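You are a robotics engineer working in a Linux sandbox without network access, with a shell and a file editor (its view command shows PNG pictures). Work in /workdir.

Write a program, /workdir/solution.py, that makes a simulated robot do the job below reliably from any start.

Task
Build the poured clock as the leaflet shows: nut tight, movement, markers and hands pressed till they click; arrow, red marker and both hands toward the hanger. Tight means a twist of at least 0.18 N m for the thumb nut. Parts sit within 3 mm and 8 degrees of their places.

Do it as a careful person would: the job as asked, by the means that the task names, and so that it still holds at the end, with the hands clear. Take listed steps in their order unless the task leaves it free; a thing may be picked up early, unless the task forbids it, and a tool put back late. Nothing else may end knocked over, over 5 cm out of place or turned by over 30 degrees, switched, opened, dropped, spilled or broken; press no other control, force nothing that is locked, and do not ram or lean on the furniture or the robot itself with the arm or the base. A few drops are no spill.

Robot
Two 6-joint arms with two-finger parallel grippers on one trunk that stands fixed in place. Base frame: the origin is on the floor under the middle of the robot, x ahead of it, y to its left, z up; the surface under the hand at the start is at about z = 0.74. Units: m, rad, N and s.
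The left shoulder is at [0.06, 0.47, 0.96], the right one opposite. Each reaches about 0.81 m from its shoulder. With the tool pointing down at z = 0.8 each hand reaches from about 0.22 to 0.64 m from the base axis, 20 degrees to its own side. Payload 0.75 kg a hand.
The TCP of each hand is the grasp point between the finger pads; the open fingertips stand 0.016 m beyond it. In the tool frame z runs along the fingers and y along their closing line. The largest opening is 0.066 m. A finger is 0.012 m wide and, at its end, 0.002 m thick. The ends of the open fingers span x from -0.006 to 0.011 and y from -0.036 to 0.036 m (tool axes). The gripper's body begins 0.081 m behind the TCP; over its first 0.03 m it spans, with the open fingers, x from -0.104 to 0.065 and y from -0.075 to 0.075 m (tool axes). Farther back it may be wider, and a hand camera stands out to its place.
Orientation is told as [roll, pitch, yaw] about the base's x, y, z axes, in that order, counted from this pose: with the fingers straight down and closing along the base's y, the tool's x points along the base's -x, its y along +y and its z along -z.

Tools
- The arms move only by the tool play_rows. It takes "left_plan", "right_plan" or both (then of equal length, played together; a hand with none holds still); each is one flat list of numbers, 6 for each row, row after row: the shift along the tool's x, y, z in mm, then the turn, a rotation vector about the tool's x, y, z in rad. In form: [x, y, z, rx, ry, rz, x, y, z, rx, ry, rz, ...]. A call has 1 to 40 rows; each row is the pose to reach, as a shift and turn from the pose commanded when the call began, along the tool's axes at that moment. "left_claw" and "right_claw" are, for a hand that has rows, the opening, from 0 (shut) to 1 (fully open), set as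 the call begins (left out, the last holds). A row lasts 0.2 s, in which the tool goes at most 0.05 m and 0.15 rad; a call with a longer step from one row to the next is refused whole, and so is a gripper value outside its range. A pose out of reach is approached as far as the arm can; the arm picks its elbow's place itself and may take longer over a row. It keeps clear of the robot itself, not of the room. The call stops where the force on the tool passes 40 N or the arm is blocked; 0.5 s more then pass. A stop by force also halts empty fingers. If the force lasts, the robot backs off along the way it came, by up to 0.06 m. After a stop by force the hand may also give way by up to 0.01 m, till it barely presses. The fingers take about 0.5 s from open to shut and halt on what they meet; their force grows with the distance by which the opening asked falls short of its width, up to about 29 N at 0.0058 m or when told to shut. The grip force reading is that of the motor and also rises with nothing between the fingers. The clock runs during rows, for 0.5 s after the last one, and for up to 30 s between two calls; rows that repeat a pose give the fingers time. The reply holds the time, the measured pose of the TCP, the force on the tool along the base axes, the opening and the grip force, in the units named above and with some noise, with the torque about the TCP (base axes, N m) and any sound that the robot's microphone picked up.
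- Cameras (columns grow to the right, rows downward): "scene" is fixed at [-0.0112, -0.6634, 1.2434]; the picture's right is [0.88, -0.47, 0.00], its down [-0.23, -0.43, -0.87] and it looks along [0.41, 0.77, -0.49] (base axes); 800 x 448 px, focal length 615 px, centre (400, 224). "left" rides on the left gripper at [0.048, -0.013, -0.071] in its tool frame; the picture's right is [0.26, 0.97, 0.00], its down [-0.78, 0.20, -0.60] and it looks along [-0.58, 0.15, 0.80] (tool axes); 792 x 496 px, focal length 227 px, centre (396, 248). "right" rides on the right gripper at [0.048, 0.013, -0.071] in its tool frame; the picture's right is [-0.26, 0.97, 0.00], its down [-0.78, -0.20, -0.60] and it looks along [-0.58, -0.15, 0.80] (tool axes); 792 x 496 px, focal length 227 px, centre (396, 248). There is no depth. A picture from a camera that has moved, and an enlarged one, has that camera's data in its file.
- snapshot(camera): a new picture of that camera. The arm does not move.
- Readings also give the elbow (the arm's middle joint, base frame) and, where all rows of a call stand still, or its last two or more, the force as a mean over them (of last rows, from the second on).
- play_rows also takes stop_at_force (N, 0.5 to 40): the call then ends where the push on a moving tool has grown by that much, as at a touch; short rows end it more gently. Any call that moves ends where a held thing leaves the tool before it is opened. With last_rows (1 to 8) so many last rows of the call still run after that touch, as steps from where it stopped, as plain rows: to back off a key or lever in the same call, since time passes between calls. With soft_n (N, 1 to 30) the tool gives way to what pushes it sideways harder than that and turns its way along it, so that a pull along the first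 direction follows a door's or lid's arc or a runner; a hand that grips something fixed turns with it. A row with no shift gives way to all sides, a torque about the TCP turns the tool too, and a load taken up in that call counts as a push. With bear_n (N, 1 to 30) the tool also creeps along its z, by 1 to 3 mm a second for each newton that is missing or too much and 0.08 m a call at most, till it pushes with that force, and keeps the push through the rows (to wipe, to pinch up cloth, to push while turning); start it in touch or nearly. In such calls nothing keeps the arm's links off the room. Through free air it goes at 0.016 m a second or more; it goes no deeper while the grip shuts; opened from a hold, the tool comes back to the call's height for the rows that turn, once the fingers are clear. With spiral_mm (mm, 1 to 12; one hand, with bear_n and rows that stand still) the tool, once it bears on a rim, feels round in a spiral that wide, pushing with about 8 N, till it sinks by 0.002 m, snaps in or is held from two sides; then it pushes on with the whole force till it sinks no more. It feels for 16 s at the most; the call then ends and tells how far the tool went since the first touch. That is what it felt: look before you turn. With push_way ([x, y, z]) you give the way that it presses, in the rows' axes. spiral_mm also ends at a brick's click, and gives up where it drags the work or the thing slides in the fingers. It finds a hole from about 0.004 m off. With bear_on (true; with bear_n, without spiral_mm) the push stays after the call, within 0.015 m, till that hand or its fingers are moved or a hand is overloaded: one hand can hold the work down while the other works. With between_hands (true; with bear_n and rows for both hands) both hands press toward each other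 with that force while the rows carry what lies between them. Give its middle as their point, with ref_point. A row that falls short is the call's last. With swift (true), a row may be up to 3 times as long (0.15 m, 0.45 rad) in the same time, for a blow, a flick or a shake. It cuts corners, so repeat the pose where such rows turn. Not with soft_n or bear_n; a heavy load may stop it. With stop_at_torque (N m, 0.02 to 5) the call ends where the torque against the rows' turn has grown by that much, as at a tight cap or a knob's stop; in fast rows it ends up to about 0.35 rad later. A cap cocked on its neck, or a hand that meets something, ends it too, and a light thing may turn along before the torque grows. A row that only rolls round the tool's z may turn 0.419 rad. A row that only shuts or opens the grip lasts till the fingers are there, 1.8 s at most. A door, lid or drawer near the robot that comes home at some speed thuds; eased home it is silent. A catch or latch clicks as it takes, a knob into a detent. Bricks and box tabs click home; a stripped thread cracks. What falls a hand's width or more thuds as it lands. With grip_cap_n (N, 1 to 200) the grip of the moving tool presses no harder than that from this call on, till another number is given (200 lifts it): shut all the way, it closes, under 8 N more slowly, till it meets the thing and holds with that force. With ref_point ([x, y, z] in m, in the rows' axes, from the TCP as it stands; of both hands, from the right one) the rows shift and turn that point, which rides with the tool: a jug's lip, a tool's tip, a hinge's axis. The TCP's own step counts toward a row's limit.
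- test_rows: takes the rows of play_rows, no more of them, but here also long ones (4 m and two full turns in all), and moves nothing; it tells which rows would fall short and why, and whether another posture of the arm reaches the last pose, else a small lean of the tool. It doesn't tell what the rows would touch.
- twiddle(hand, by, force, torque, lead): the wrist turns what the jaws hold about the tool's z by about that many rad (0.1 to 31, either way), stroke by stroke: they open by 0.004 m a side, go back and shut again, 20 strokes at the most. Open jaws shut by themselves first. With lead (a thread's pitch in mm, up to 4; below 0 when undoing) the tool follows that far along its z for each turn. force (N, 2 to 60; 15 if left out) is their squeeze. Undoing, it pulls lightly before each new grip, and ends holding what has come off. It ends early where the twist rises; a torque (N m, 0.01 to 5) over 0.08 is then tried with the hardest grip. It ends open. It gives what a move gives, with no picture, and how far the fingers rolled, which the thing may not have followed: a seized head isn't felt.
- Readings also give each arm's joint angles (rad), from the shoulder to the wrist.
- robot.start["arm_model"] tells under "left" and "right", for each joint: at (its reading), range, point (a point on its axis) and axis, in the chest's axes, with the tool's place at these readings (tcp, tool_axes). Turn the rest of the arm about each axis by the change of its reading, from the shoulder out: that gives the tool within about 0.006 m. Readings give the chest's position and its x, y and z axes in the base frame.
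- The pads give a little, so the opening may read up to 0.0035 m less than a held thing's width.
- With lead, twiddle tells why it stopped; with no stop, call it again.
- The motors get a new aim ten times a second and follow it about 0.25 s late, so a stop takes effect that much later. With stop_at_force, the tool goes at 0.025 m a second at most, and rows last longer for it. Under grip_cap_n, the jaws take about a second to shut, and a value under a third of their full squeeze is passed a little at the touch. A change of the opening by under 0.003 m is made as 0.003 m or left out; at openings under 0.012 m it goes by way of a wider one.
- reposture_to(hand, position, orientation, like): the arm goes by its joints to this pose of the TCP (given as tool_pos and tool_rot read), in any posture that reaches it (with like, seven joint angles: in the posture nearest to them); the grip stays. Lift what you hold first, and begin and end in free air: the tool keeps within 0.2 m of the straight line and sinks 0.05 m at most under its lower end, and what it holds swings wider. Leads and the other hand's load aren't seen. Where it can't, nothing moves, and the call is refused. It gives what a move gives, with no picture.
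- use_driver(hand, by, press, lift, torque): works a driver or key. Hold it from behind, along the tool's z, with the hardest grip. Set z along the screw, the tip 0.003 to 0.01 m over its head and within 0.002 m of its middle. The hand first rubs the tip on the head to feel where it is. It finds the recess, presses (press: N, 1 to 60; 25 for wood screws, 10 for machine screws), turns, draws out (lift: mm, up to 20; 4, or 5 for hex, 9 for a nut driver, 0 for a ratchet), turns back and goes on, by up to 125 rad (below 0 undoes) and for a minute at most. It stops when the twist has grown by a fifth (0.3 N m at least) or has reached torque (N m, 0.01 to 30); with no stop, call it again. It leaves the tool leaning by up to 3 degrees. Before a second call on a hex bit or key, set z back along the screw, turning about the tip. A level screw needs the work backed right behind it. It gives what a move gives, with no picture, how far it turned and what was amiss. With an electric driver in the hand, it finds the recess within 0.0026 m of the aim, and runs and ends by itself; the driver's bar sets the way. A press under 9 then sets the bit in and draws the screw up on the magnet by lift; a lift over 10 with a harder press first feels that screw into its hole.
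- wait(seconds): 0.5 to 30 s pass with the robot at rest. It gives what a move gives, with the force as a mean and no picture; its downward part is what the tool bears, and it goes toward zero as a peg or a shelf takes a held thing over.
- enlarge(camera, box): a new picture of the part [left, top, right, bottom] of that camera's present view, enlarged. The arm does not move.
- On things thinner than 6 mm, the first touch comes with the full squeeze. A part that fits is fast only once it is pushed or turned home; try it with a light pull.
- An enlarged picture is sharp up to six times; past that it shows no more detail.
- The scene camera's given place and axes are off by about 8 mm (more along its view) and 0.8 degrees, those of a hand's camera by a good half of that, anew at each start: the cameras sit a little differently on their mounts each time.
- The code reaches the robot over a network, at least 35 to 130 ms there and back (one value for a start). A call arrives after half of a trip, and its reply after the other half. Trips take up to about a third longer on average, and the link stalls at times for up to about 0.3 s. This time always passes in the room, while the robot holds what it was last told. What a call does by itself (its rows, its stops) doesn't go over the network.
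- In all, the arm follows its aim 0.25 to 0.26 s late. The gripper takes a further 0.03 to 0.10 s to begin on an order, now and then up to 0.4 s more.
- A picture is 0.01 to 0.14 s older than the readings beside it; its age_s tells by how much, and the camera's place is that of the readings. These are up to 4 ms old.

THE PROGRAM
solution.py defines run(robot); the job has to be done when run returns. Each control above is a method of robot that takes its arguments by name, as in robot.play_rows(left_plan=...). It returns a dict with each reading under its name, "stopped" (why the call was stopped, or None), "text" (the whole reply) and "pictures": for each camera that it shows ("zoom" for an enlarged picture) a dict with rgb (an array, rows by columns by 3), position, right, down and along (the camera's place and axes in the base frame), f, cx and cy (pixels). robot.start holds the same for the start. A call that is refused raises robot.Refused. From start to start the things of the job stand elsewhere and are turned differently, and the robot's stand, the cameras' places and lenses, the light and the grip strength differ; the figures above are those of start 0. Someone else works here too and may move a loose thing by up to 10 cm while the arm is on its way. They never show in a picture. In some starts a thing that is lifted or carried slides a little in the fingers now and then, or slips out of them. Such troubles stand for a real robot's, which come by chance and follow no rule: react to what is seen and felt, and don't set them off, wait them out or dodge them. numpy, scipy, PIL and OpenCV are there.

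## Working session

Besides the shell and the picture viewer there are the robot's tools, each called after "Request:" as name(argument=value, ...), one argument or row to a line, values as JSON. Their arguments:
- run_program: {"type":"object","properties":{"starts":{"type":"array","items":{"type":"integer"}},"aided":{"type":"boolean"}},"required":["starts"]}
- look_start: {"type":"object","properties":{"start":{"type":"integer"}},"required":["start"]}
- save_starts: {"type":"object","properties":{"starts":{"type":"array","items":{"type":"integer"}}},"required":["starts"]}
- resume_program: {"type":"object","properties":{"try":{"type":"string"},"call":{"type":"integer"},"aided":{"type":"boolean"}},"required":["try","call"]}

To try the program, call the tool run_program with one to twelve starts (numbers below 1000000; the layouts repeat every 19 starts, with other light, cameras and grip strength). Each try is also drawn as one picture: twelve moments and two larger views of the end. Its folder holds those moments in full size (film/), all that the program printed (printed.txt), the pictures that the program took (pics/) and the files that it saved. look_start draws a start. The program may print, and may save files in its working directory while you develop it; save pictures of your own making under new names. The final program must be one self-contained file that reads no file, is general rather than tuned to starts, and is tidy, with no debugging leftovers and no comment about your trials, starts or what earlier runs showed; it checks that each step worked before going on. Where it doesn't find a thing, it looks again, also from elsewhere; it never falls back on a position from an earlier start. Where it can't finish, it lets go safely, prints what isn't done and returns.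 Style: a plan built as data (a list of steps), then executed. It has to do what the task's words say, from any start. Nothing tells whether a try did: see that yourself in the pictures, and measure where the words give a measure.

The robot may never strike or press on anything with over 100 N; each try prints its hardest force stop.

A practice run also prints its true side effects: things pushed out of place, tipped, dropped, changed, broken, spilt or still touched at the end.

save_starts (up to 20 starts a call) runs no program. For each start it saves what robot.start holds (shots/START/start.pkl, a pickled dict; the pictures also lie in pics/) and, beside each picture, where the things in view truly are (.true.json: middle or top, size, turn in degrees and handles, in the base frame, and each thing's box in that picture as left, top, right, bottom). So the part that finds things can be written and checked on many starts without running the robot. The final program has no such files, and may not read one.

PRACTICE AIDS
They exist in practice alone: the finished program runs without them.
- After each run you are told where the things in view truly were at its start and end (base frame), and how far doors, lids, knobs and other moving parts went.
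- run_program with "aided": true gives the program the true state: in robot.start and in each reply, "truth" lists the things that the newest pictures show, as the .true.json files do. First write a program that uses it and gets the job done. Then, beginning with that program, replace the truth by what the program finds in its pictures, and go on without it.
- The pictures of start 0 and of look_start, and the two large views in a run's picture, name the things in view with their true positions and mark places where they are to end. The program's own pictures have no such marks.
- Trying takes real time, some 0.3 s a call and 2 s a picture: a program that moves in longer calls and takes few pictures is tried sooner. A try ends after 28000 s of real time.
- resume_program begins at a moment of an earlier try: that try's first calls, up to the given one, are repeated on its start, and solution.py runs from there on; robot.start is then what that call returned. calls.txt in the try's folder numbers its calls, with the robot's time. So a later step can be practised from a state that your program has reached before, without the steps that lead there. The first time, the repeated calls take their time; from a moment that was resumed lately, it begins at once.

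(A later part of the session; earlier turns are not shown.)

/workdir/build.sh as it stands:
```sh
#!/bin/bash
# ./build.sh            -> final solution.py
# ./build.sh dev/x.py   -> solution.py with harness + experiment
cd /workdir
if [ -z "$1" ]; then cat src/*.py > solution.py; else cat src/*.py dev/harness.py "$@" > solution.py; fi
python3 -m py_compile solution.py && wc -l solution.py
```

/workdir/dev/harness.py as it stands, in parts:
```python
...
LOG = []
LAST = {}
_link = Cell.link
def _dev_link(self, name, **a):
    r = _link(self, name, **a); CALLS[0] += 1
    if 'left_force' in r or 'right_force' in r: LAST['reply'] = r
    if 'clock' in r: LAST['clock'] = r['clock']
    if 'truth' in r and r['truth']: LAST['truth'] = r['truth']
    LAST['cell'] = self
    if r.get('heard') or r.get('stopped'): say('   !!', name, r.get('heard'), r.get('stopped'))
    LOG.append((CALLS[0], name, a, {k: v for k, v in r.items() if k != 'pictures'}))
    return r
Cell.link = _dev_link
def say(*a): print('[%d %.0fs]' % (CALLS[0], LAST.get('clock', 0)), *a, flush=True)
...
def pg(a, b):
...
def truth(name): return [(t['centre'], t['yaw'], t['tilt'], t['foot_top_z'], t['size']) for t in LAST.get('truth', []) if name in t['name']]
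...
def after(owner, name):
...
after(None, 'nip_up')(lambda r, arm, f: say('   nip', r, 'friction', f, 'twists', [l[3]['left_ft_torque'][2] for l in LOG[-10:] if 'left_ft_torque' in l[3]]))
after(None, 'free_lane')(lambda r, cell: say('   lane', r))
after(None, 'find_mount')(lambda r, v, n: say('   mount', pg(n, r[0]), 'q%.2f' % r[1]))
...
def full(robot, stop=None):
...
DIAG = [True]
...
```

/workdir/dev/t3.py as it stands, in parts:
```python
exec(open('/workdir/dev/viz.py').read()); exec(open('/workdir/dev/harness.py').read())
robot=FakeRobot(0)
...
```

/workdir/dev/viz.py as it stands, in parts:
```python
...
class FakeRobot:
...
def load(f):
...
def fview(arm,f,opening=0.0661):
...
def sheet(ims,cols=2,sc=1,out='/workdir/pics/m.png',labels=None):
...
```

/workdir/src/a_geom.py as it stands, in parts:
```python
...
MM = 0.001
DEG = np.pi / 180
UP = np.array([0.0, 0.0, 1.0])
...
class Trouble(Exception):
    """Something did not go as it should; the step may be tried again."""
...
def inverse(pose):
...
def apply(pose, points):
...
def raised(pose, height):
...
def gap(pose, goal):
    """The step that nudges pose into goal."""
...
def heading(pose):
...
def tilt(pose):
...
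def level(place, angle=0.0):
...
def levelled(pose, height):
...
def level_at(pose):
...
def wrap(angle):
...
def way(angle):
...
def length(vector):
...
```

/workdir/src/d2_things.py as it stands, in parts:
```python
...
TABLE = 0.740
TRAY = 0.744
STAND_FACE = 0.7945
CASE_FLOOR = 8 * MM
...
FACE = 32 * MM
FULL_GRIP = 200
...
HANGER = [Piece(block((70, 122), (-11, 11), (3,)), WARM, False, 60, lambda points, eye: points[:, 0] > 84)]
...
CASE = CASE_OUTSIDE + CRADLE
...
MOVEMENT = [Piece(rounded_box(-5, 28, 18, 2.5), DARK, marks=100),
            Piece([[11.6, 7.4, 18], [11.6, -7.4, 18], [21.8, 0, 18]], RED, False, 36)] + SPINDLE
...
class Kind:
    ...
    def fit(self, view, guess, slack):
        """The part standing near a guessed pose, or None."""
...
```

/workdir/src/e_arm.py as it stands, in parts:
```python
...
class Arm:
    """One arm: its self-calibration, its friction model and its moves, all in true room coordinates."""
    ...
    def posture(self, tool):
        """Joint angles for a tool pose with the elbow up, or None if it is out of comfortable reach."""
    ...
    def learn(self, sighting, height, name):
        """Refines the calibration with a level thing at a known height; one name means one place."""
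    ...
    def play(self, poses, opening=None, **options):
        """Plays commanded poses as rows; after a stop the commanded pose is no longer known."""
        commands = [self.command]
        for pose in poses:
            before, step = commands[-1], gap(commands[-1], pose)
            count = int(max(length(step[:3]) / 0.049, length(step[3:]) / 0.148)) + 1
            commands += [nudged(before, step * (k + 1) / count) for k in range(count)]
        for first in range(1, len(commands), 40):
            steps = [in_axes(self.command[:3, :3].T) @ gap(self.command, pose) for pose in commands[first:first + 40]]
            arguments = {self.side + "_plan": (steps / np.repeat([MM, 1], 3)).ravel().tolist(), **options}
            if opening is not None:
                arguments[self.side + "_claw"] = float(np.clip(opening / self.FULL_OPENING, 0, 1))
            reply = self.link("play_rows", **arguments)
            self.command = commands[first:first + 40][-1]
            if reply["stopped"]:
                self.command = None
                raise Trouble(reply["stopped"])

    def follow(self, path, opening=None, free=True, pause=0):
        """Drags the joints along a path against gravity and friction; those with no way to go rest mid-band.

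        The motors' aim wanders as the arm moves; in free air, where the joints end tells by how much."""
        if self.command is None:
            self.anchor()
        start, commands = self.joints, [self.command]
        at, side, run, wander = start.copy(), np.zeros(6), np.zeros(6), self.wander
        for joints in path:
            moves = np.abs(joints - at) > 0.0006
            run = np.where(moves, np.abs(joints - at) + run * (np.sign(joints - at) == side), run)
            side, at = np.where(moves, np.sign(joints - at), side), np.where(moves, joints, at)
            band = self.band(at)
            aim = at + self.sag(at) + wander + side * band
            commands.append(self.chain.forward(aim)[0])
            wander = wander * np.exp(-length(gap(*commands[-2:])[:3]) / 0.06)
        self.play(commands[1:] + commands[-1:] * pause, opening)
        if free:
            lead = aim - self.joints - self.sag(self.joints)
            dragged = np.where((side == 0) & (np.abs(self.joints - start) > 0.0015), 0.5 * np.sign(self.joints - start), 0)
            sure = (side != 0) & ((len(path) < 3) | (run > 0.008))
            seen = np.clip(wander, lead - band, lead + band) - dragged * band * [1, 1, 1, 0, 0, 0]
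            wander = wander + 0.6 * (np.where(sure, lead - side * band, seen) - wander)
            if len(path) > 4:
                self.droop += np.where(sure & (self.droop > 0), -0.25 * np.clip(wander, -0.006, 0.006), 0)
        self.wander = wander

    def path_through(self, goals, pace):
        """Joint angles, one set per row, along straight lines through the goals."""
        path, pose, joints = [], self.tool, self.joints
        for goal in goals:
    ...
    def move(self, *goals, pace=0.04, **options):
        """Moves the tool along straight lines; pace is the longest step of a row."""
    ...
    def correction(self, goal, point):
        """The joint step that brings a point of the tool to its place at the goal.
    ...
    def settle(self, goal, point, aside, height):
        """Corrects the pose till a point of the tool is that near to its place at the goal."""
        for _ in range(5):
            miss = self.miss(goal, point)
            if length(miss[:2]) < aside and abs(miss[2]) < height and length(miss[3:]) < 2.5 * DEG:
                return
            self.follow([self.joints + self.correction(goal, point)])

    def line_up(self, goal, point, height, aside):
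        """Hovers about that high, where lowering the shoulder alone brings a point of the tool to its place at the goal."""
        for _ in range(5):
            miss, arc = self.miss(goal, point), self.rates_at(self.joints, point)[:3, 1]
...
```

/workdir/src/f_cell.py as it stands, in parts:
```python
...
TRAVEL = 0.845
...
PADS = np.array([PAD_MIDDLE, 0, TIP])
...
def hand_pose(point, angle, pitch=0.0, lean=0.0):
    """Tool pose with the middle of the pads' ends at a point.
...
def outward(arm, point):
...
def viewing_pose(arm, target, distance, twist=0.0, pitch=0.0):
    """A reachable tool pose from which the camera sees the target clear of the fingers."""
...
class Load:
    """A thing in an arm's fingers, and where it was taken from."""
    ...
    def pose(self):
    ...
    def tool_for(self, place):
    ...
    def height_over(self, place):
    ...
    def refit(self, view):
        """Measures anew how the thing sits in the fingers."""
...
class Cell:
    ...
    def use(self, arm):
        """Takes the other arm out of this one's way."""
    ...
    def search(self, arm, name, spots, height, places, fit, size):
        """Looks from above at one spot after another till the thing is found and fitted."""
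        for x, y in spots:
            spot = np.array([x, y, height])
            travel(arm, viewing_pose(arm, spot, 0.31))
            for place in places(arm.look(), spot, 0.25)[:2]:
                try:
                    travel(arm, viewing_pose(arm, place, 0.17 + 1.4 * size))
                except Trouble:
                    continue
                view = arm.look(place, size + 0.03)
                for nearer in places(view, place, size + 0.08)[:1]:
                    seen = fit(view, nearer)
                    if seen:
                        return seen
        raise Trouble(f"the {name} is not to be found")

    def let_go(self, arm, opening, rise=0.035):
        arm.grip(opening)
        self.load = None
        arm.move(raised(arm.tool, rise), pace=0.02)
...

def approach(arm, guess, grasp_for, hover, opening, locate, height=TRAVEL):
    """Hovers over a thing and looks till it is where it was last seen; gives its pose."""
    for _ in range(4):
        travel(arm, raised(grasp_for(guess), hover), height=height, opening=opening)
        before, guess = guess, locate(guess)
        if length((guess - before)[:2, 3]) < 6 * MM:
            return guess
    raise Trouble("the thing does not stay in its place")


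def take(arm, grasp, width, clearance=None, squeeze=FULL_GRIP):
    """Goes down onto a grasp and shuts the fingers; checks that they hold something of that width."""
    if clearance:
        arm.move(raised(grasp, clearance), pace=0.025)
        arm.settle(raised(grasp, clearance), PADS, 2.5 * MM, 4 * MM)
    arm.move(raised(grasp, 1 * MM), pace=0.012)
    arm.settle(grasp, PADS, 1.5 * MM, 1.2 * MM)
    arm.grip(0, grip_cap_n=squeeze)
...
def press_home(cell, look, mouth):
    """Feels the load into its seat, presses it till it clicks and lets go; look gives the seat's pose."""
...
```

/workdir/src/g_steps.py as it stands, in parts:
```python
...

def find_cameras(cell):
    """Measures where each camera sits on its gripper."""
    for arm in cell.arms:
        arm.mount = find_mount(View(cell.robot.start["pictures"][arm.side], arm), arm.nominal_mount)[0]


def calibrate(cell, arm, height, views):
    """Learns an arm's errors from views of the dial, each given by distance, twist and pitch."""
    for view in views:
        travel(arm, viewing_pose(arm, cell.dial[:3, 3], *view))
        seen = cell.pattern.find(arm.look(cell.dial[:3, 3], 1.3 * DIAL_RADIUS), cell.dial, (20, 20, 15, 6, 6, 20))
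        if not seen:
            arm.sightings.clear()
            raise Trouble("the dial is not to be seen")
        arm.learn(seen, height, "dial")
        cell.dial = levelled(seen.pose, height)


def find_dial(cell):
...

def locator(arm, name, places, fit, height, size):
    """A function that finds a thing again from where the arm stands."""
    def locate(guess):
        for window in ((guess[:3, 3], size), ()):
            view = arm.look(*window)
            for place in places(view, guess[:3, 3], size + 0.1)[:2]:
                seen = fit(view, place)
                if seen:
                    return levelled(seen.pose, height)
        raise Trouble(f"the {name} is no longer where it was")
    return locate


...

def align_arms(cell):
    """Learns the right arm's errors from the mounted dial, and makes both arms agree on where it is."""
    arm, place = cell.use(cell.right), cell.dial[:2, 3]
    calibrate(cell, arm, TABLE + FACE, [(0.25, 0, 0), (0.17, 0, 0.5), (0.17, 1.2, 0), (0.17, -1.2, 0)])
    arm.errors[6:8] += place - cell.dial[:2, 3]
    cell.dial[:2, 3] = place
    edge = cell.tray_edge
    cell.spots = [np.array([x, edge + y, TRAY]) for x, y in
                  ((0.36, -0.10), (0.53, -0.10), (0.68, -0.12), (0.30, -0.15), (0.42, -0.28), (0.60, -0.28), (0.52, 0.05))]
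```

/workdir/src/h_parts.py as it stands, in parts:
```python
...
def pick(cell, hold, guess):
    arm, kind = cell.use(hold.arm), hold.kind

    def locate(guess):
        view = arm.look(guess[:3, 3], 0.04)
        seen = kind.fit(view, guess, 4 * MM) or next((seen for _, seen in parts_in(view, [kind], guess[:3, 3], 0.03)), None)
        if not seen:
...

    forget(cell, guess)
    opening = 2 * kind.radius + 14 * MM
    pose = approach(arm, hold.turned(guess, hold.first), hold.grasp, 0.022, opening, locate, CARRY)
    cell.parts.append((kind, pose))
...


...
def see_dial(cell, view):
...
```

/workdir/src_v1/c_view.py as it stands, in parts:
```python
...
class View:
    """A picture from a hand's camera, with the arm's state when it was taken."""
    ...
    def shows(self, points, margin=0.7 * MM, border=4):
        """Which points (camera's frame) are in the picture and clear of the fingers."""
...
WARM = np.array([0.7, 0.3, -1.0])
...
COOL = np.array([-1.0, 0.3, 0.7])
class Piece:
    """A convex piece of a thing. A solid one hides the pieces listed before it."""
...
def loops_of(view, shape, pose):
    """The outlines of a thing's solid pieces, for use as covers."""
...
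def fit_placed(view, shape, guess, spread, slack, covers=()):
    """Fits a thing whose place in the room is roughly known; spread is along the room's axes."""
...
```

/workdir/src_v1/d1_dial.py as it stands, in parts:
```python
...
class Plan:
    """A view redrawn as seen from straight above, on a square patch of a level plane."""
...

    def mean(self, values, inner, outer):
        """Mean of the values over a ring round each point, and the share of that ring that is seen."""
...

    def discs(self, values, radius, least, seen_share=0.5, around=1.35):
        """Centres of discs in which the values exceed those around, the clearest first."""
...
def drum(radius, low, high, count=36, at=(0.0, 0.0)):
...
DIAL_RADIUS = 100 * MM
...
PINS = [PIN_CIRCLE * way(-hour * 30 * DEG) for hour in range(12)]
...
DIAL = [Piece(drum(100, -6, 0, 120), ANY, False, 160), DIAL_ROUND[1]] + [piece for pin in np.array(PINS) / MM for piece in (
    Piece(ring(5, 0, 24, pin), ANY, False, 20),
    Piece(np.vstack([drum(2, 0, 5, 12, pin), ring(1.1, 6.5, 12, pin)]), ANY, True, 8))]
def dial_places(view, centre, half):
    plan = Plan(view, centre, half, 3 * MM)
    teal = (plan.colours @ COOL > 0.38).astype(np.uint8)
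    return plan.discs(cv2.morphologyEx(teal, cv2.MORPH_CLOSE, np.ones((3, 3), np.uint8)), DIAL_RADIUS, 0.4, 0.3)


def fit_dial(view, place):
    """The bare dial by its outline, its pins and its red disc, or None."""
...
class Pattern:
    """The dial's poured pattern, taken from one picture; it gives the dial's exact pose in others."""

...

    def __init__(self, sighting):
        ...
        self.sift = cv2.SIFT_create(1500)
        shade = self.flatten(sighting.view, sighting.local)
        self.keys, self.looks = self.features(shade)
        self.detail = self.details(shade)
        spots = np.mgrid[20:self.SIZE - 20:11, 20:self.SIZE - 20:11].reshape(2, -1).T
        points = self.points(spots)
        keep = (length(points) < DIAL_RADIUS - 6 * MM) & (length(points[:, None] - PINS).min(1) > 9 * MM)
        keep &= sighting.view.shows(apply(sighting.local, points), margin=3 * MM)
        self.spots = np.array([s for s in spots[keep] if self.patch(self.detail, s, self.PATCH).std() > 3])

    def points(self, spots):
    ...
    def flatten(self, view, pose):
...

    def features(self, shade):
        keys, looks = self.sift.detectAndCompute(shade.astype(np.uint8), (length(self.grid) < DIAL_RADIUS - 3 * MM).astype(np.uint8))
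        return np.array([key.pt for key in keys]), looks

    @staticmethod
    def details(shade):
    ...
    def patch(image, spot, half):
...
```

```bash
cd /workdir && cat > dev/t4.py <<'E'
exec(open('/workdir/dev/viz.py').read())
def places(view, centre, half):
    plan = Plan(view, centre, half, 3 * MM)
    cool = plan.colours @ COOL
    v = np.clip(cool - np.median(cool[plan.valid]), 0.15, 0.55)
    inside, share = plan.mean(v, 0, 0.9 * DIAL_RADIUS); outside, rs = plan.mean(v, 1.05*DIAL_RADIUS, 1.35*DIAL_RADIUS)
    P = plan.discs(v, DIAL_RADIUS, 0.03, 0.3)
    out=[]
    for p in P[:3]:
        k=np.unravel_index(length(plan.points-p).argmin(), v.shape); out.append((tuple(np.round(p[:2],3).tolist()), round(float((inside-outside)[k]),2), round(float(share[k]),2)))
    return out
for n in range(19):
    arm=Arm(FakeRobot(n),'left',None); v=View(FakeRobot(n).start['pictures']['left'],arm)
    T=[t for t in json.load(open(f'shots/{n}/pics/000_left.true.json'))['things'] if 'dial' in t['name']]
    print(n, T and T[0]['centre'][:2], places(v,np.array([0.45,0.3,STAND_FACE]),0.35))
arm=Arm(FakeRobot(1),'left',None)
for f in sorted(glob.glob('runs/029_start1/pics/0*_*.png'))[3:14]:
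    v=fview(arm,f); print(f[-14:], places(v,np.array([0.45,0.3,STAND_FACE]),0.25))
    pl=places(v,np.array([0.45,0.3,STAND_FACE]),0.25)
    if pl:
        s=fit_dial(v,np.array([*pl[0][0],STAND_FACE])); print('    ', s and (np.round(s.pose[:3,3],3),s.quality,s.count))
E
python3 dev/t4.py; python3 -c "
import json;print([t for t in json.load(open('shots/1/pics/000_scene.true.json'))['things'] if 'dial' in t['name']])"
```

```text
0 [0.447, 0.381] [((0.433, 0.394), 0.27, 0.51), ((0.67, -0.002), 0.07, 0.73)]
1 [0.488, 0.299] [((0.472, 0.304), 0.24, 0.3), ((0.667, 0.028), 0.03, 0.98)]
2 [0.479, 0.463] [((0.46, 0.475), 0.25, 0.79), ((0.736, 0.226), 0.03, 0.91)]
3 [0.472, 0.413] [((0.448, 0.358), 0.23, 0.58)]
4 [0.455, 0.415] [((0.463, 0.403), 0.21, 0.33)]
5 [0.44, 0.417] [((0.433, 0.439), 0.27, 0.69)]
6 [0.481, 0.302] [((0.487, 0.331), 0.26, 0.34), ((0.679, 0.001), 0.05, 0.85)]
7 [0.457, 0.434] [((0.412, 0.415), 0.21, 0.88)]
8 [0.442, 0.489] [((0.394, 0.46), 0.21, 0.84)]
9 [0.464, 0.422] [((0.457, 0.442), 0.24, 0.5)]
10 [0.513, 0.312] [((0.466, 0.28), 0.13, 0.3)]
11 [0.46, 0.442] [((0.448, 0.433), 0.24, 0.61)]
12 [0.447, 0.474] [((0.454, 0.475), 0.19, 0.35)]
13 [0.467, 0.319] [((0.454, 0.328), 0.2, 0.3), ((0.64, -0.017), 0.04, 0.74)]
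14 [0.507, 0.392] [((0.571, 0.379), 0.07, 0.3), ((0.787, 0.136), 0.05, 0.59)]
15 [0.459, 0.39] [((0.448, 0.403), 0.23, 0.64)]
16 [0.466, 0.374] [((0.46, 0.358), 0.26, 0.42), ((0.616, 0.004), 0.04, 0.8)]
17 [0.473, 0.342] [((0.472, 0.358), 0.18, 0.31), ((0.778, 0.193), 0.04, 0.66)]
18 [0.513, 0.481] [((0.457, 0.469), 0.19, 0.3), ((0.649, 0.157), 0.04, 1.0), ((0.628, -0.05), 0.04, 0.5)]
s/006_left.png [((0.488, 0.293), 0.21, 0.84)]
     None
s/008_left.png [((0.479, 0.302), 0.21, 1.0), ((0.689, 0.05), 0.05, 0.3)]
     (array([0.482, 0.301, 0.797]), np.float64(0.7454909819639278), 372)
s/010_zoom.png [((0.494, 0.299), 0.19, 1.0)]
     (array([0.484, 0.299, 0.799]), np.float64(0.8420038535645472), 437)
s/013_left.png [((0.491, 0.29), 0.21, 0.81)]
     None
s/015_zoom.png [((0.494, 0.299), 0.19, 1.0)]
     (array([0.483, 0.299, 0.799]), np.float64(0.8228571428571428), 432)
s/017_left.png [((0.503, 0.293), 0.18, 0.3), ((0.686, 0.05), 0.05, 0.31)]
     None
s/020_left.png [((0.485, 0.29), 0.21, 0.84)]
     None
s/022_left.png [((0.479, 0.302), 0.21, 1.0), ((0.689, 0.05), 0.05, 0.3)]
     (array([0.482, 0.301, 0.798]), np.float64(0.749498997995992), 374)
s/024_left.png [((0.491, 0.29), 0.21, 0.81)]
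     None
s/027_zoom.png [((0.494, 0.299), 0.19, 1.0)]
     (array([0.483, 0.299, 0.799]), np.float64(0.8015267175572519), 420)
s/029_left.png [((0.494, 0.284), 0.19, 0.3), ((0.686, 0.05), 0.05, 0.31)]
     None
[{'name': 'poured dial', 'centre': [0.488, 0.299, 0.792], 'size': [0.2, 0.2, 0.017], 'yaw': -89.0, 'tilt': 0, 'foot_top_z': [0.784, 0.801], 'box': [227, 105, 319, 169]}]
```

```bash
cd /workdir && cp -r src src_v2 && python3 - <<'E'
import re
def sub(f,a,b,n=1):
    s=open(f).read(); assert s.count(a)>=1,(f,a); open(f,'w').write(s.replace(a,b) if n==0 else s.replace(a,b,n))
# dial detection
sub('src/d1_dial.py','''    teal = (plan.colours @ COOL > 0.38).astype(np.uint8)
    return plan.discs(cv2.morphologyEx(teal, cv2.MORPH_CLOSE, np.ones((3, 3), np.uint8)), DIAL_RADIUS, 0.4, 0.3)
''','''    return plan.discs(np.clip(plan.excess(COOL), 0.15, 0.55), DIAL_RADIUS, 0.09, 0.3)
''')
sub('src/d1_dial.py','''    def mean(self, values, inner, outer):''','''    def excess(self, tone):
        """By how much each point shows a tone more than most do."""
        values = self.colours @ tone
        return values - np.median(values[self.valid] if self.valid.any() else values)

    def mean(self, values, inner, outer):''')
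sub('src/d1_dial.py','''    """The dial's poured pattern, taken from one picture; it gives the dial's exact pose in others."""''','''    """The dial's poured pattern, gathered from a few pictures; it gives the dial's exact pose in others."""''')
sub('src/d1_dial.py','''        shade = self.flatten(sighting.view, sighting.local)
        self.keys, self.looks = self.features(shade)
        self.detail = self.details(shade)
        spots = np.mgrid[20:self.SIZE - 20:11, 20:self.SIZE - 20:11].reshape(2, -1).T
        points = self.points(spots)
        keep = (length(points) < DIAL_RADIUS - 6 * MM) & (length(points[:, None] - PINS).min(1) > 9 * MM)
        keep &= sighting.view.shows(apply(sighting.local, points), margin=3 * MM)
        self.spots = np.array([s for s in spots[keep] if self.patch(self.detail, s, self.PATCH).std() > 3])
''','''        self.keys, self.looks = np.zeros((0, 2)), np.zeros((0, 128), np.float32)
        self.detail = np.zeros((self.SIZE, self.SIZE), np.float32)
        self.add(sighting)

    def add(self, sighting):
        """Takes over what a picture shows much more clearly than the earlier ones did, as where they had glare."""
        def contrast(detail):
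            return cv2.GaussianBlur(detail ** 2, (0, 0), 10)

        shade = self.flatten(sighting.view, sighting.local)
        shown = sighting.view.shows(apply(sighting.local, self.grid).reshape(-1, 3), margin=3 * MM).reshape(shade.shape)
        detail = self.details(shade) * shown
        clearer = shown & (contrast(detail) > 3 * contrast(self.detail))
        self.detail = np.where(clearer, detail, self.detail)
        keys, looks = self.features(shade, clearer)
        self.keys, self.looks = np.vstack([self.keys, keys]), np.vstack([self.looks, looks])
        spots = np.mgrid[20:self.SIZE - 20:11, 20:self.SIZE - 20:11].reshape(2, -1).T
        points = self.points(spots)
        keep = (length(points) < DIAL_RADIUS - 6 * MM) & (length(points[:, None] - PINS).min(1) > 9 * MM)
        self.spots = np.array([s for s in spots[keep] if self.patch(self.detail, s, self.PATCH).std() > 3])
''')
sub('src/d1_dial.py','''    def features(self, shade):
        keys, looks = self.sift.detectAndCompute(shade.astype(np.uint8), (length(self.grid) < DIAL_RADIUS - 3 * MM).astype(np.uint8))
        return np.array([key.pt for key in keys]), looks
''','''    def features(self, shade, where=True):
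        where = where & (length(self.grid) < DIAL_RADIUS - 3 * MM)
        keys, looks = self.sift.detectAndCompute(shade.astype(np.uint8), where.astype(np.uint8))
        return np.reshape([key.pt for key in keys], (-1, 2)), looks if keys else self.looks[:0]
''')
# arm: shortfall and runaway
sub('src/e_arm.py','''        """Plays commanded poses as rows; after a stop the commanded pose is no longer known."""''','''        """Plays commanded poses as rows and tells whether all were in reach; after a stop the commanded pose is not known."""''')
sub('src/e_arm.py','''                raise Trouble(reply["stopped"])
''','''                raise Trouble(reply["stopped"])
            if "out of reach" in reply["text"]:
                self.command = None
                return False
        return True
''')
sub('src/e_arm.py','''        self.play(commands[1:] + commands[-1:] * pause, opening)
        if free:
''','''        if self.play(commands[1:] + commands[-1:] * pause, opening) and free:
''')
sub('src/e_arm.py','''        self.wander = wander

''','''        self.wander = wander
        if np.abs(wander).max() > 0.02:
            self.command = None

''')
sub('src/e_arm.py','''        """Corrects the pose till a point of the tool is that near to its place at the goal."""
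        for _ in range(5):
            miss = self.miss(goal, point)
            if length(miss[:2]) < aside and abs(miss[2]) < height and length(miss[3:]) < 2.5 * DEG:
                return
            self.follow([self.joints + self.correction(goal, point)])
''','''        """Corrects the pose till a point of the tool is that near to its place at the goal."""
        for _ in range(5):
            miss = self.miss(goal, point)
            if length(miss[:2]) < aside and abs(miss[2]) < height and length(miss[3:]) < 2.5 * DEG:
                return
            before = self.tool
            self.follow([self.joints + self.correction(goal, point)])
            if -miss[2] > height + 2 * MM and gap(self.tool, before)[2] < 0.5 * MM:
                raise Trouble("the fingers meet something on their way down")
''')
# search from several sides
sub('src/f_cell.py','''            for place in places(arm.look(), spot, 0.25)[:2]:
                try:
                    travel(arm, viewing_pose(arm, place, 0.17 + 1.4 * size))
                except Trouble:
                    continue
                view = arm.look(place, size + 0.03)
                for nearer in places(view, place, size + 0.08)[:1]:
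                    seen = fit(view, nearer)
                    if seen:
                        return seen
''','''            for place in places(arm.look(), spot, 0.25)[:2]:
                for twist, pitch in ((0, 0), (1.2, 0), (0, 0.5)):
                    try:
                        travel(arm, viewing_pose(arm, place, 0.17 + 1.4 * size, twist, pitch))
                    except Trouble:
                        continue
                    view = arm.look(place, size + 0.03)
                    nearer = places(view, place, size + 0.08)
                    if not len(nearer):
                        break
                    place = nearer[0]
                    seen = fit(view, place)
                    if seen:
                        return seen
''')
sub('src/f_cell.py','''def approach(arm, guess, grasp_for, hover, opening, locate, height=TRAVEL):
    """Hovers over a thing and looks till it is where it was last seen; gives its pose."""
    for _ in range(4):
        travel(arm, raised(grasp_for(guess), hover), height=height, opening=opening)
        before, guess = guess, locate(guess)
        if length((guess - before)[:2, 3]) < 6 * MM:
            return guess
    raise Trouble("the thing does not stay in its place")


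def take(arm, grasp, width, clearance=None, squeeze=FULL_GRIP):
    """Goes down onto a grasp and shuts the fingers; checks that they hold something of that width."""
    if clearance:
        arm.move(raised(grasp, clearance), pace=0.025)
        arm.settle(raised(grasp, clearance), PADS, 2.5 * MM, 4 * MM)
    arm.move(raised(grasp, 1 * MM), pace=0.012)
''','''def approach(arm, guess, grasp_for, hovers, opening, locate, height=TRAVEL):
    """Comes down over a thing by stages and looks at each whether it is where it was last seen; gives its pose."""
    for _ in range(4):
        for hover in hovers:
            travel(arm, raised(grasp_for(guess), hover), height=height, opening=opening)
            before, guess = guess, locate(guess)
            if length((guess - before)[:2, 3]) > 6 * MM:
                break
        else:
            arm.settle(raised(grasp_for(guess), hover), PADS, 3 * MM, 5 * MM)
            return guess
    raise Trouble("the thing does not stay in its place")


def take(arm, grasp, width, squeeze=FULL_GRIP):
    """Goes down onto a grasp and shuts the fingers; checks that they hold something of that width."""
    arm.move(raised(grasp, 1 * MM), pace=0.012)
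''')
sub('src/h_parts.py',"hold.grasp, 0.022, opening","hold.grasp, [0.022], opening")
s=open('src/g_steps.py').read()
s=s.replace('''        arm.learn(seen, height, "dial")
        cell.dial = levelled(seen.pose, height)
''','''        arm.learn(seen, height, "dial")
        cell.pattern.add(seen)
        cell.dial = levelled(seen.pose, height)
''')
a=s.index('def locator'); b=s.index('def align_arms')
s=s[:a]+'''def locator(arm, name, shape, places, fit, height, size):
    """A function that finds a thing again from where the arm stands."""
    def locate(guess):
        view = arm.look(guess[:3, 3], size)
        seen = fit_placed(view, shape, guess, [4, 4, 3, 1, 1, 3], 4 * MM)
        if seen.quality > 0.7 and seen.count > 60:
            return levelled(seen.pose, height)
        view = arm.look()
        for place in places(view, guess[:3, 3], size + 0.1)[:2]:
            seen = fit(view, place)
            if seen:
                return levelled(seen.pose, height)
        raise Trouble(f"the {name} is no longer where it was")
    return locate


def find_case(cell):
    spots = [(0.42, 0.10), (0.40, -0.05), (0.36, 0.25), (0.52, 0.10)]
    if cell.case is not None:
        spots.insert(0, cell.case[:2, 3])
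    cell.case = levelled(cell.search(cell.use(cell.left), "case", spots, TABLE, case_places, fit_case, 0.11).pose, TABLE)


def tray_edge(cell):
    """Where (y) the tray of small parts begins, on the line across the table on which the clock is to stand."""
    arm, y = cell.left, cell.case[1, 3]
    spot = np.array([WORK + 0.04, y - 0.08, TRAY])
    travel(arm, viewing_pose(arm, spot, 0.33, -outward(arm, spot)), opening=arm.FULL_OPENING)
    plan = Plan(arm.look(), spot, 0.3, 3 * MM)
    band = plan.valid & (np.abs(plan.points[..., 0] - WORK) < 0.05) & (length(plan.points - cell.case[:3, 3]) > 0.09)
    table = plan.colours[band & (np.abs(plan.points[..., 1] - y) < 0.12)]
    against = plan.colours - np.median(table[table[:, 0] >= np.median(table[:, 0])], 0)
    tray = plan.points[(band & (against[..., 0] < -0.12) & (against @ WARM < -0.04)).sum(1) > 12, 0, 1]
    if not (tray < y).any():
        raise Trouble("the tray of small parts is not to be seen")
    return tray[tray < y].max()


def place_case(cell):
    """Sets the case where both arms reach it, with its hanger away from the robot."""
    arm = cell.use(cell.left)
    find_case(cell)
    if cell.tray_edge is None:
        cell.tray_edge = tray_edge(cell)
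    goal = level([WORK, max(cell.tray_edge + 0.105, -0.02), TABLE], 25 * DEG)

    def route(case, spot):
        """The hand's poses while it takes the case by its wall at a spot and moves it."""
        grasp = hand_pose(0.0705 * way(spot[0]) + 0.011 * UP, spot[0] + spot[1])
        middle, swing = [WORK + 0.02, goal[1, 3] + 0.05, TABLE], wrap(heading(goal) - heading(case))
        stations = [level(middle, heading(case) + swing * share) for share in np.linspace(0, 1, int(abs(swing) / 0.3) + 2)]
        return [pose @ grasp for pose in (case, *(raised(pose, 0.016) for pose in (case, *stations, goal)), goal)]

    def effort(spot):
        postures = [arm.posture(pose) for pose in route(cell.case, spot)]
        if any(joints is None for joints in postures):
            return np.inf
        rolls = np.array([joints[5] for joints in postures])
        return np.abs(rolls).max() + 10 * (np.abs(np.diff(rolls)).max() > np.pi) - 4 * min(joints[2] for joints in postures)

    spot = min(((hour * 30 * DEG, side * np.pi / 2) for hour in range(1, 12) for side in (1, -1)), key=effort)
    locate = locator(arm, "case", CASE, case_places, fit_case, TABLE, 0.12)
    cell.case = approach(arm, cell.case, lambda pose: route(pose, spot)[0], [0.08, 0.028], 0.035, locate)
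    if effort(spot) == np.inf:
        raise Trouble("the case is out of the hand's reach")
    grasp, *stations, last = route(cell.case, spot)
    take(arm, grasp, 9 * MM)
    arm.move(*stations, pace=0.02, free=False)
    arm.move(last, pace=0.008, free=False)
    cell.let_go(arm, 0.035)
    cell.case = goal
    look_at_case(cell)
    if length(gap(cell.case, goal)[:2]) > 0.02 or abs(gap(cell.case, goal)[5]) > 15 * DEG:
        raise Trouble("the case did not come along")


def look_at_case(cell):
    arm = cell.use(cell.left)
    travel(arm, viewing_pose(arm, cell.case[:3, 3], 0.22))
    try:
        cell.case = locator(arm, "case", CASE, case_places, fit_case, TABLE, 0.12)(cell.case)
    except Trouble:
        find_case(cell)


def insert_movement(cell):
    arm = cell.use(cell.left)

    def grasp_for(pose):
        return hand_pose(apply(pose, [-5 * MM, 0, 9 * MM]), heading(pose))

    def look():
        view = arm.look()
        covers = loops_of(view, MOVEMENT, cell.load.refit(view).local)
        case = fit_placed(view, CASE, cell.case, [5, 5, 1, 0.3, 0.3, 3], 4 * MM, covers)
        if case.quality < 0.5:
            raise Trouble("the case is no longer where it was")
        cell.case = levelled(case.pose, TABLE)
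        return raised(cell.case, CASE_FLOOR)

    x, y = cell.dial[:2, 3]
    spots = [(x - 0.16, y), (x - 0.16, y - 0.15), (x - 0.16, y + 0.15), (0.4, 0.1)]
    pose = levelled(cell.search(arm, "movement", spots, TRAY, movement_places, fit_movement, 0.04).pose, TRAY)
    locate = locator(arm, "movement", MOVEMENT, movement_places, fit_movement, TRAY, 0.05)
    pose = approach(arm, pose, grasp_for, [0.06, 0.02], arm.FULL_OPENING, locate)
    take(arm, grasp_for(pose), 56 * MM)
    cell.load = Load(arm, "movement", MOVEMENT, 18 * MM, pose)
    travel(arm, cell.load.tool_for(raised(cell.case, 0.033)), height=0.79)
    press_home(cell, look, 5.5 * MM)


def mount_dial(cell):
    """Takes the dial between its rim and the nine o'clock pin and lowers it over the spindle."""
    arm = cell.use(cell.left)

    def grasp_for(pose):
        return hand_pose(apply(pose, [0, 87.7 * MM, -1.6 * MM]), heading(pose), lean=-18 * DEG)

    def find(guess, *spread):
        seen = cell.pattern.find(arm.look(), guess, *spread)
        if not seen:
            raise Trouble("the dial is not where it should be")
        return seen

    def carry(place, **options):
        arm.move(load.tool_for(place), **options)
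        load.held = find(load.pose, (5, 5, 5, 5, 5, 5)).in_hand

    if length((cell.dial - cell.case)[:2, 3]) > 0.02:
        look_at_case(cell)
    seat = raised(cell.case, FACE)
    cell.dial = approach(arm, cell.dial, grasp_for, [0.05, 0.016], 0.04, lambda guess: level_at(find(guess).pose))
    take(arm, grasp_for(cell.dial), 26 * MM)
    cell.load = load = Load(arm, "dial", DIAL, 0.0, cell.dial)
    carry(raised(cell.dial, 0.035), pace=0.015)
    carry(raised(seat, 0.052), pace=0.03)
    for _ in range(4):
        arm.line_up(load.tool_for(raised(seat, 0.033)), load.point, 5 * MM, 1 * MM)
        carry(raised(seat, 8 * MM), pace=0.004, free=False)
        if load.height_over(seat) < 13 * MM:
            break
        carry(raised(seat, 0.04), pace=0.01)
    else:
        raise Trouble("the dial does not go over the spindle")
    carry(raised(seat, -2 * MM), pace=0.003, free=False)
    cell.let_go(arm, 0.04, 0.05)
    cell.dial = seat
    check_dial(cell)


def check_dial(cell):
    """The dial lies flat only with its key in the case's notch, and then its twelve points to the hanger."""
    arm = cell.left
    travel(arm, viewing_pose(arm, apply(cell.dial, [0.02, 0, 0]), 0.22))
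    view = arm.look(apply(cell.dial, [0.015, 0, 0]), 0.125)
    see_dial(cell, view)
    under = level([*cell.dial[:2, 3], TABLE], heading(cell.case))
    rim = loops_of(view, [Piece(drum(100, -6, 0, 72))], inverse(view.pose) @ cell.dial)
    hanger = fit_placed(view, HANGER, under, [0.5, 0.5, 0.5, 0.2, 0.2, 5], 5 * MM, rim)
    cell.case = levelled(hanger.pose, TABLE) if hanger.quality > 0.6 else under
    miss = gap(cell.dial, raised(cell.case, FACE))
    if abs(miss[2]) > 1.6 * MM or tilt(cell.dial) > 1.1 * DEG or abs(miss[5]) > 5 * DEG:
        raise Trouble("the dial does not lie right on the case")


'''+s[b:]
s=s.replace('''def find_cameras''','''WORK = 0.33


def find_cameras''',1)
open('src/g_steps.py','w').write(s)
sub('dev/harness.py',"after(None, 'free_lane')(lambda r, cell: say('   lane', r))","after(None, 'tray_edge')(lambda r, cell: say('   edge', r))\nafter(None, 'check_dial')(lambda r, cell: say('   checked dial', pg(raised(cell.case, FACE), cell.dial), truth('dial'), truth('case')))")
sub('dev/harness.py',"    if r.get('heard') or r.get('stopped'): say('   !!', name, r.get('heard'), r.get('stopped'))","    if r.get('heard') or r.get('stopped'): say('   !!', name, r.get('heard'), r.get('stopped'))\n    if 'out of reach' in r['text']: say('   !!', [l for l in r['text'].split('\\n') if 'out of reach' in l])")
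E
cat > dev/t5.py <<'E'
exec(open('/workdir/dev/viz.py').read())
class C: pass
for f,case in (('runs/029_start8/pics/025_left',(0.452,0.197)),('runs/029_start8/pics/048_left',(0.496,0.269))):
    arm=Arm(FakeRobot(8),'left',None); arm.errors[:9]=np.array([0,0,-1,-46,17.6,-84.7,0,0,-.3])*1e-3
    v=fview(arm,f,0.066 if '025' in f else 0.04)
    c=C(); c.left=arm; c.case=level([*case,TABLE]); arm.look=lambda: v
    travel=lambda *a,**k: None
    print(tray_edge(c))
arm=Arm(FakeRobot(1),'left',None)
v=fview(arm,'runs/029_start1/pics/010_zoom'); s=fit_dial(v,np.array([.494,.299,STAND_FACE])); P=Pattern(s); ims=[np.clip(128+3*P.detail,0,255).astype(np.uint8)]; print(len(P.spots),len(P.keys))
for f in ('008_left','006_left'):
    v=fview(arm,'runs/029_start1/pics/'+f); t=P.find(v,s.pose); print(t.count,t.quality); P.add(t); print(len(P.spots),len(P.keys)); ims.append(np.clip(128+3*P.detail,0,255).astype(np.uint8))
sheet([np.dstack([i]*3) for i in ims],3)
E
python3 dev/t5.py
```

```text
0.06300000000000024
0.05700000000000016
791 969
383 1.0
809 1026
312 0.9968051118210862
809 1026
```

View /workdir/pics/m.png

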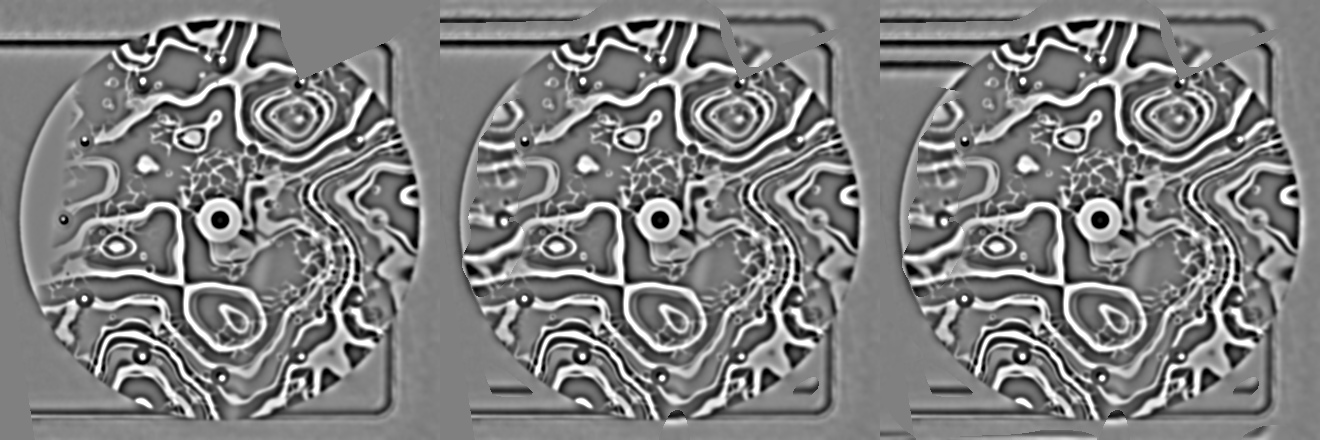

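```bash
cd /workdir && python3 - <<'E'
def sub(f,a,b,n=1):
    s=open(f).read(); assert s.count(a)>=1,(f,a); open(f,'w').write(s.replace(a,b,n))
sub('src/d1_dial.py','''        detail = self.details(shade) * shown
''','''        shown = cv2.erode(shown.astype(np.uint8), np.ones((15, 15), np.uint8)) > 0
        detail = self.details(shade) * shown
''')
sub('dev/harness.py',"    LAST['cell'] = self\n","    LAST['cell'] = self\n    if LAST.get('clock', 0) > LIMIT[0]: say('TIME LIMIT'); raise _Stop\n")
sub('dev/harness.py',"LAST = {}\n","LAST = {}\nLIMIT = [1100]\n")
E
cat > dev/x.py <<'E'
def experiment(robot):
    global TRIES
    TRIES = 3; DIAG[0] = False; LIMIT[0] = 420
    full(robot, 10)
E
./build.sh dev/x.py
```

```text
1981 solution.py
```

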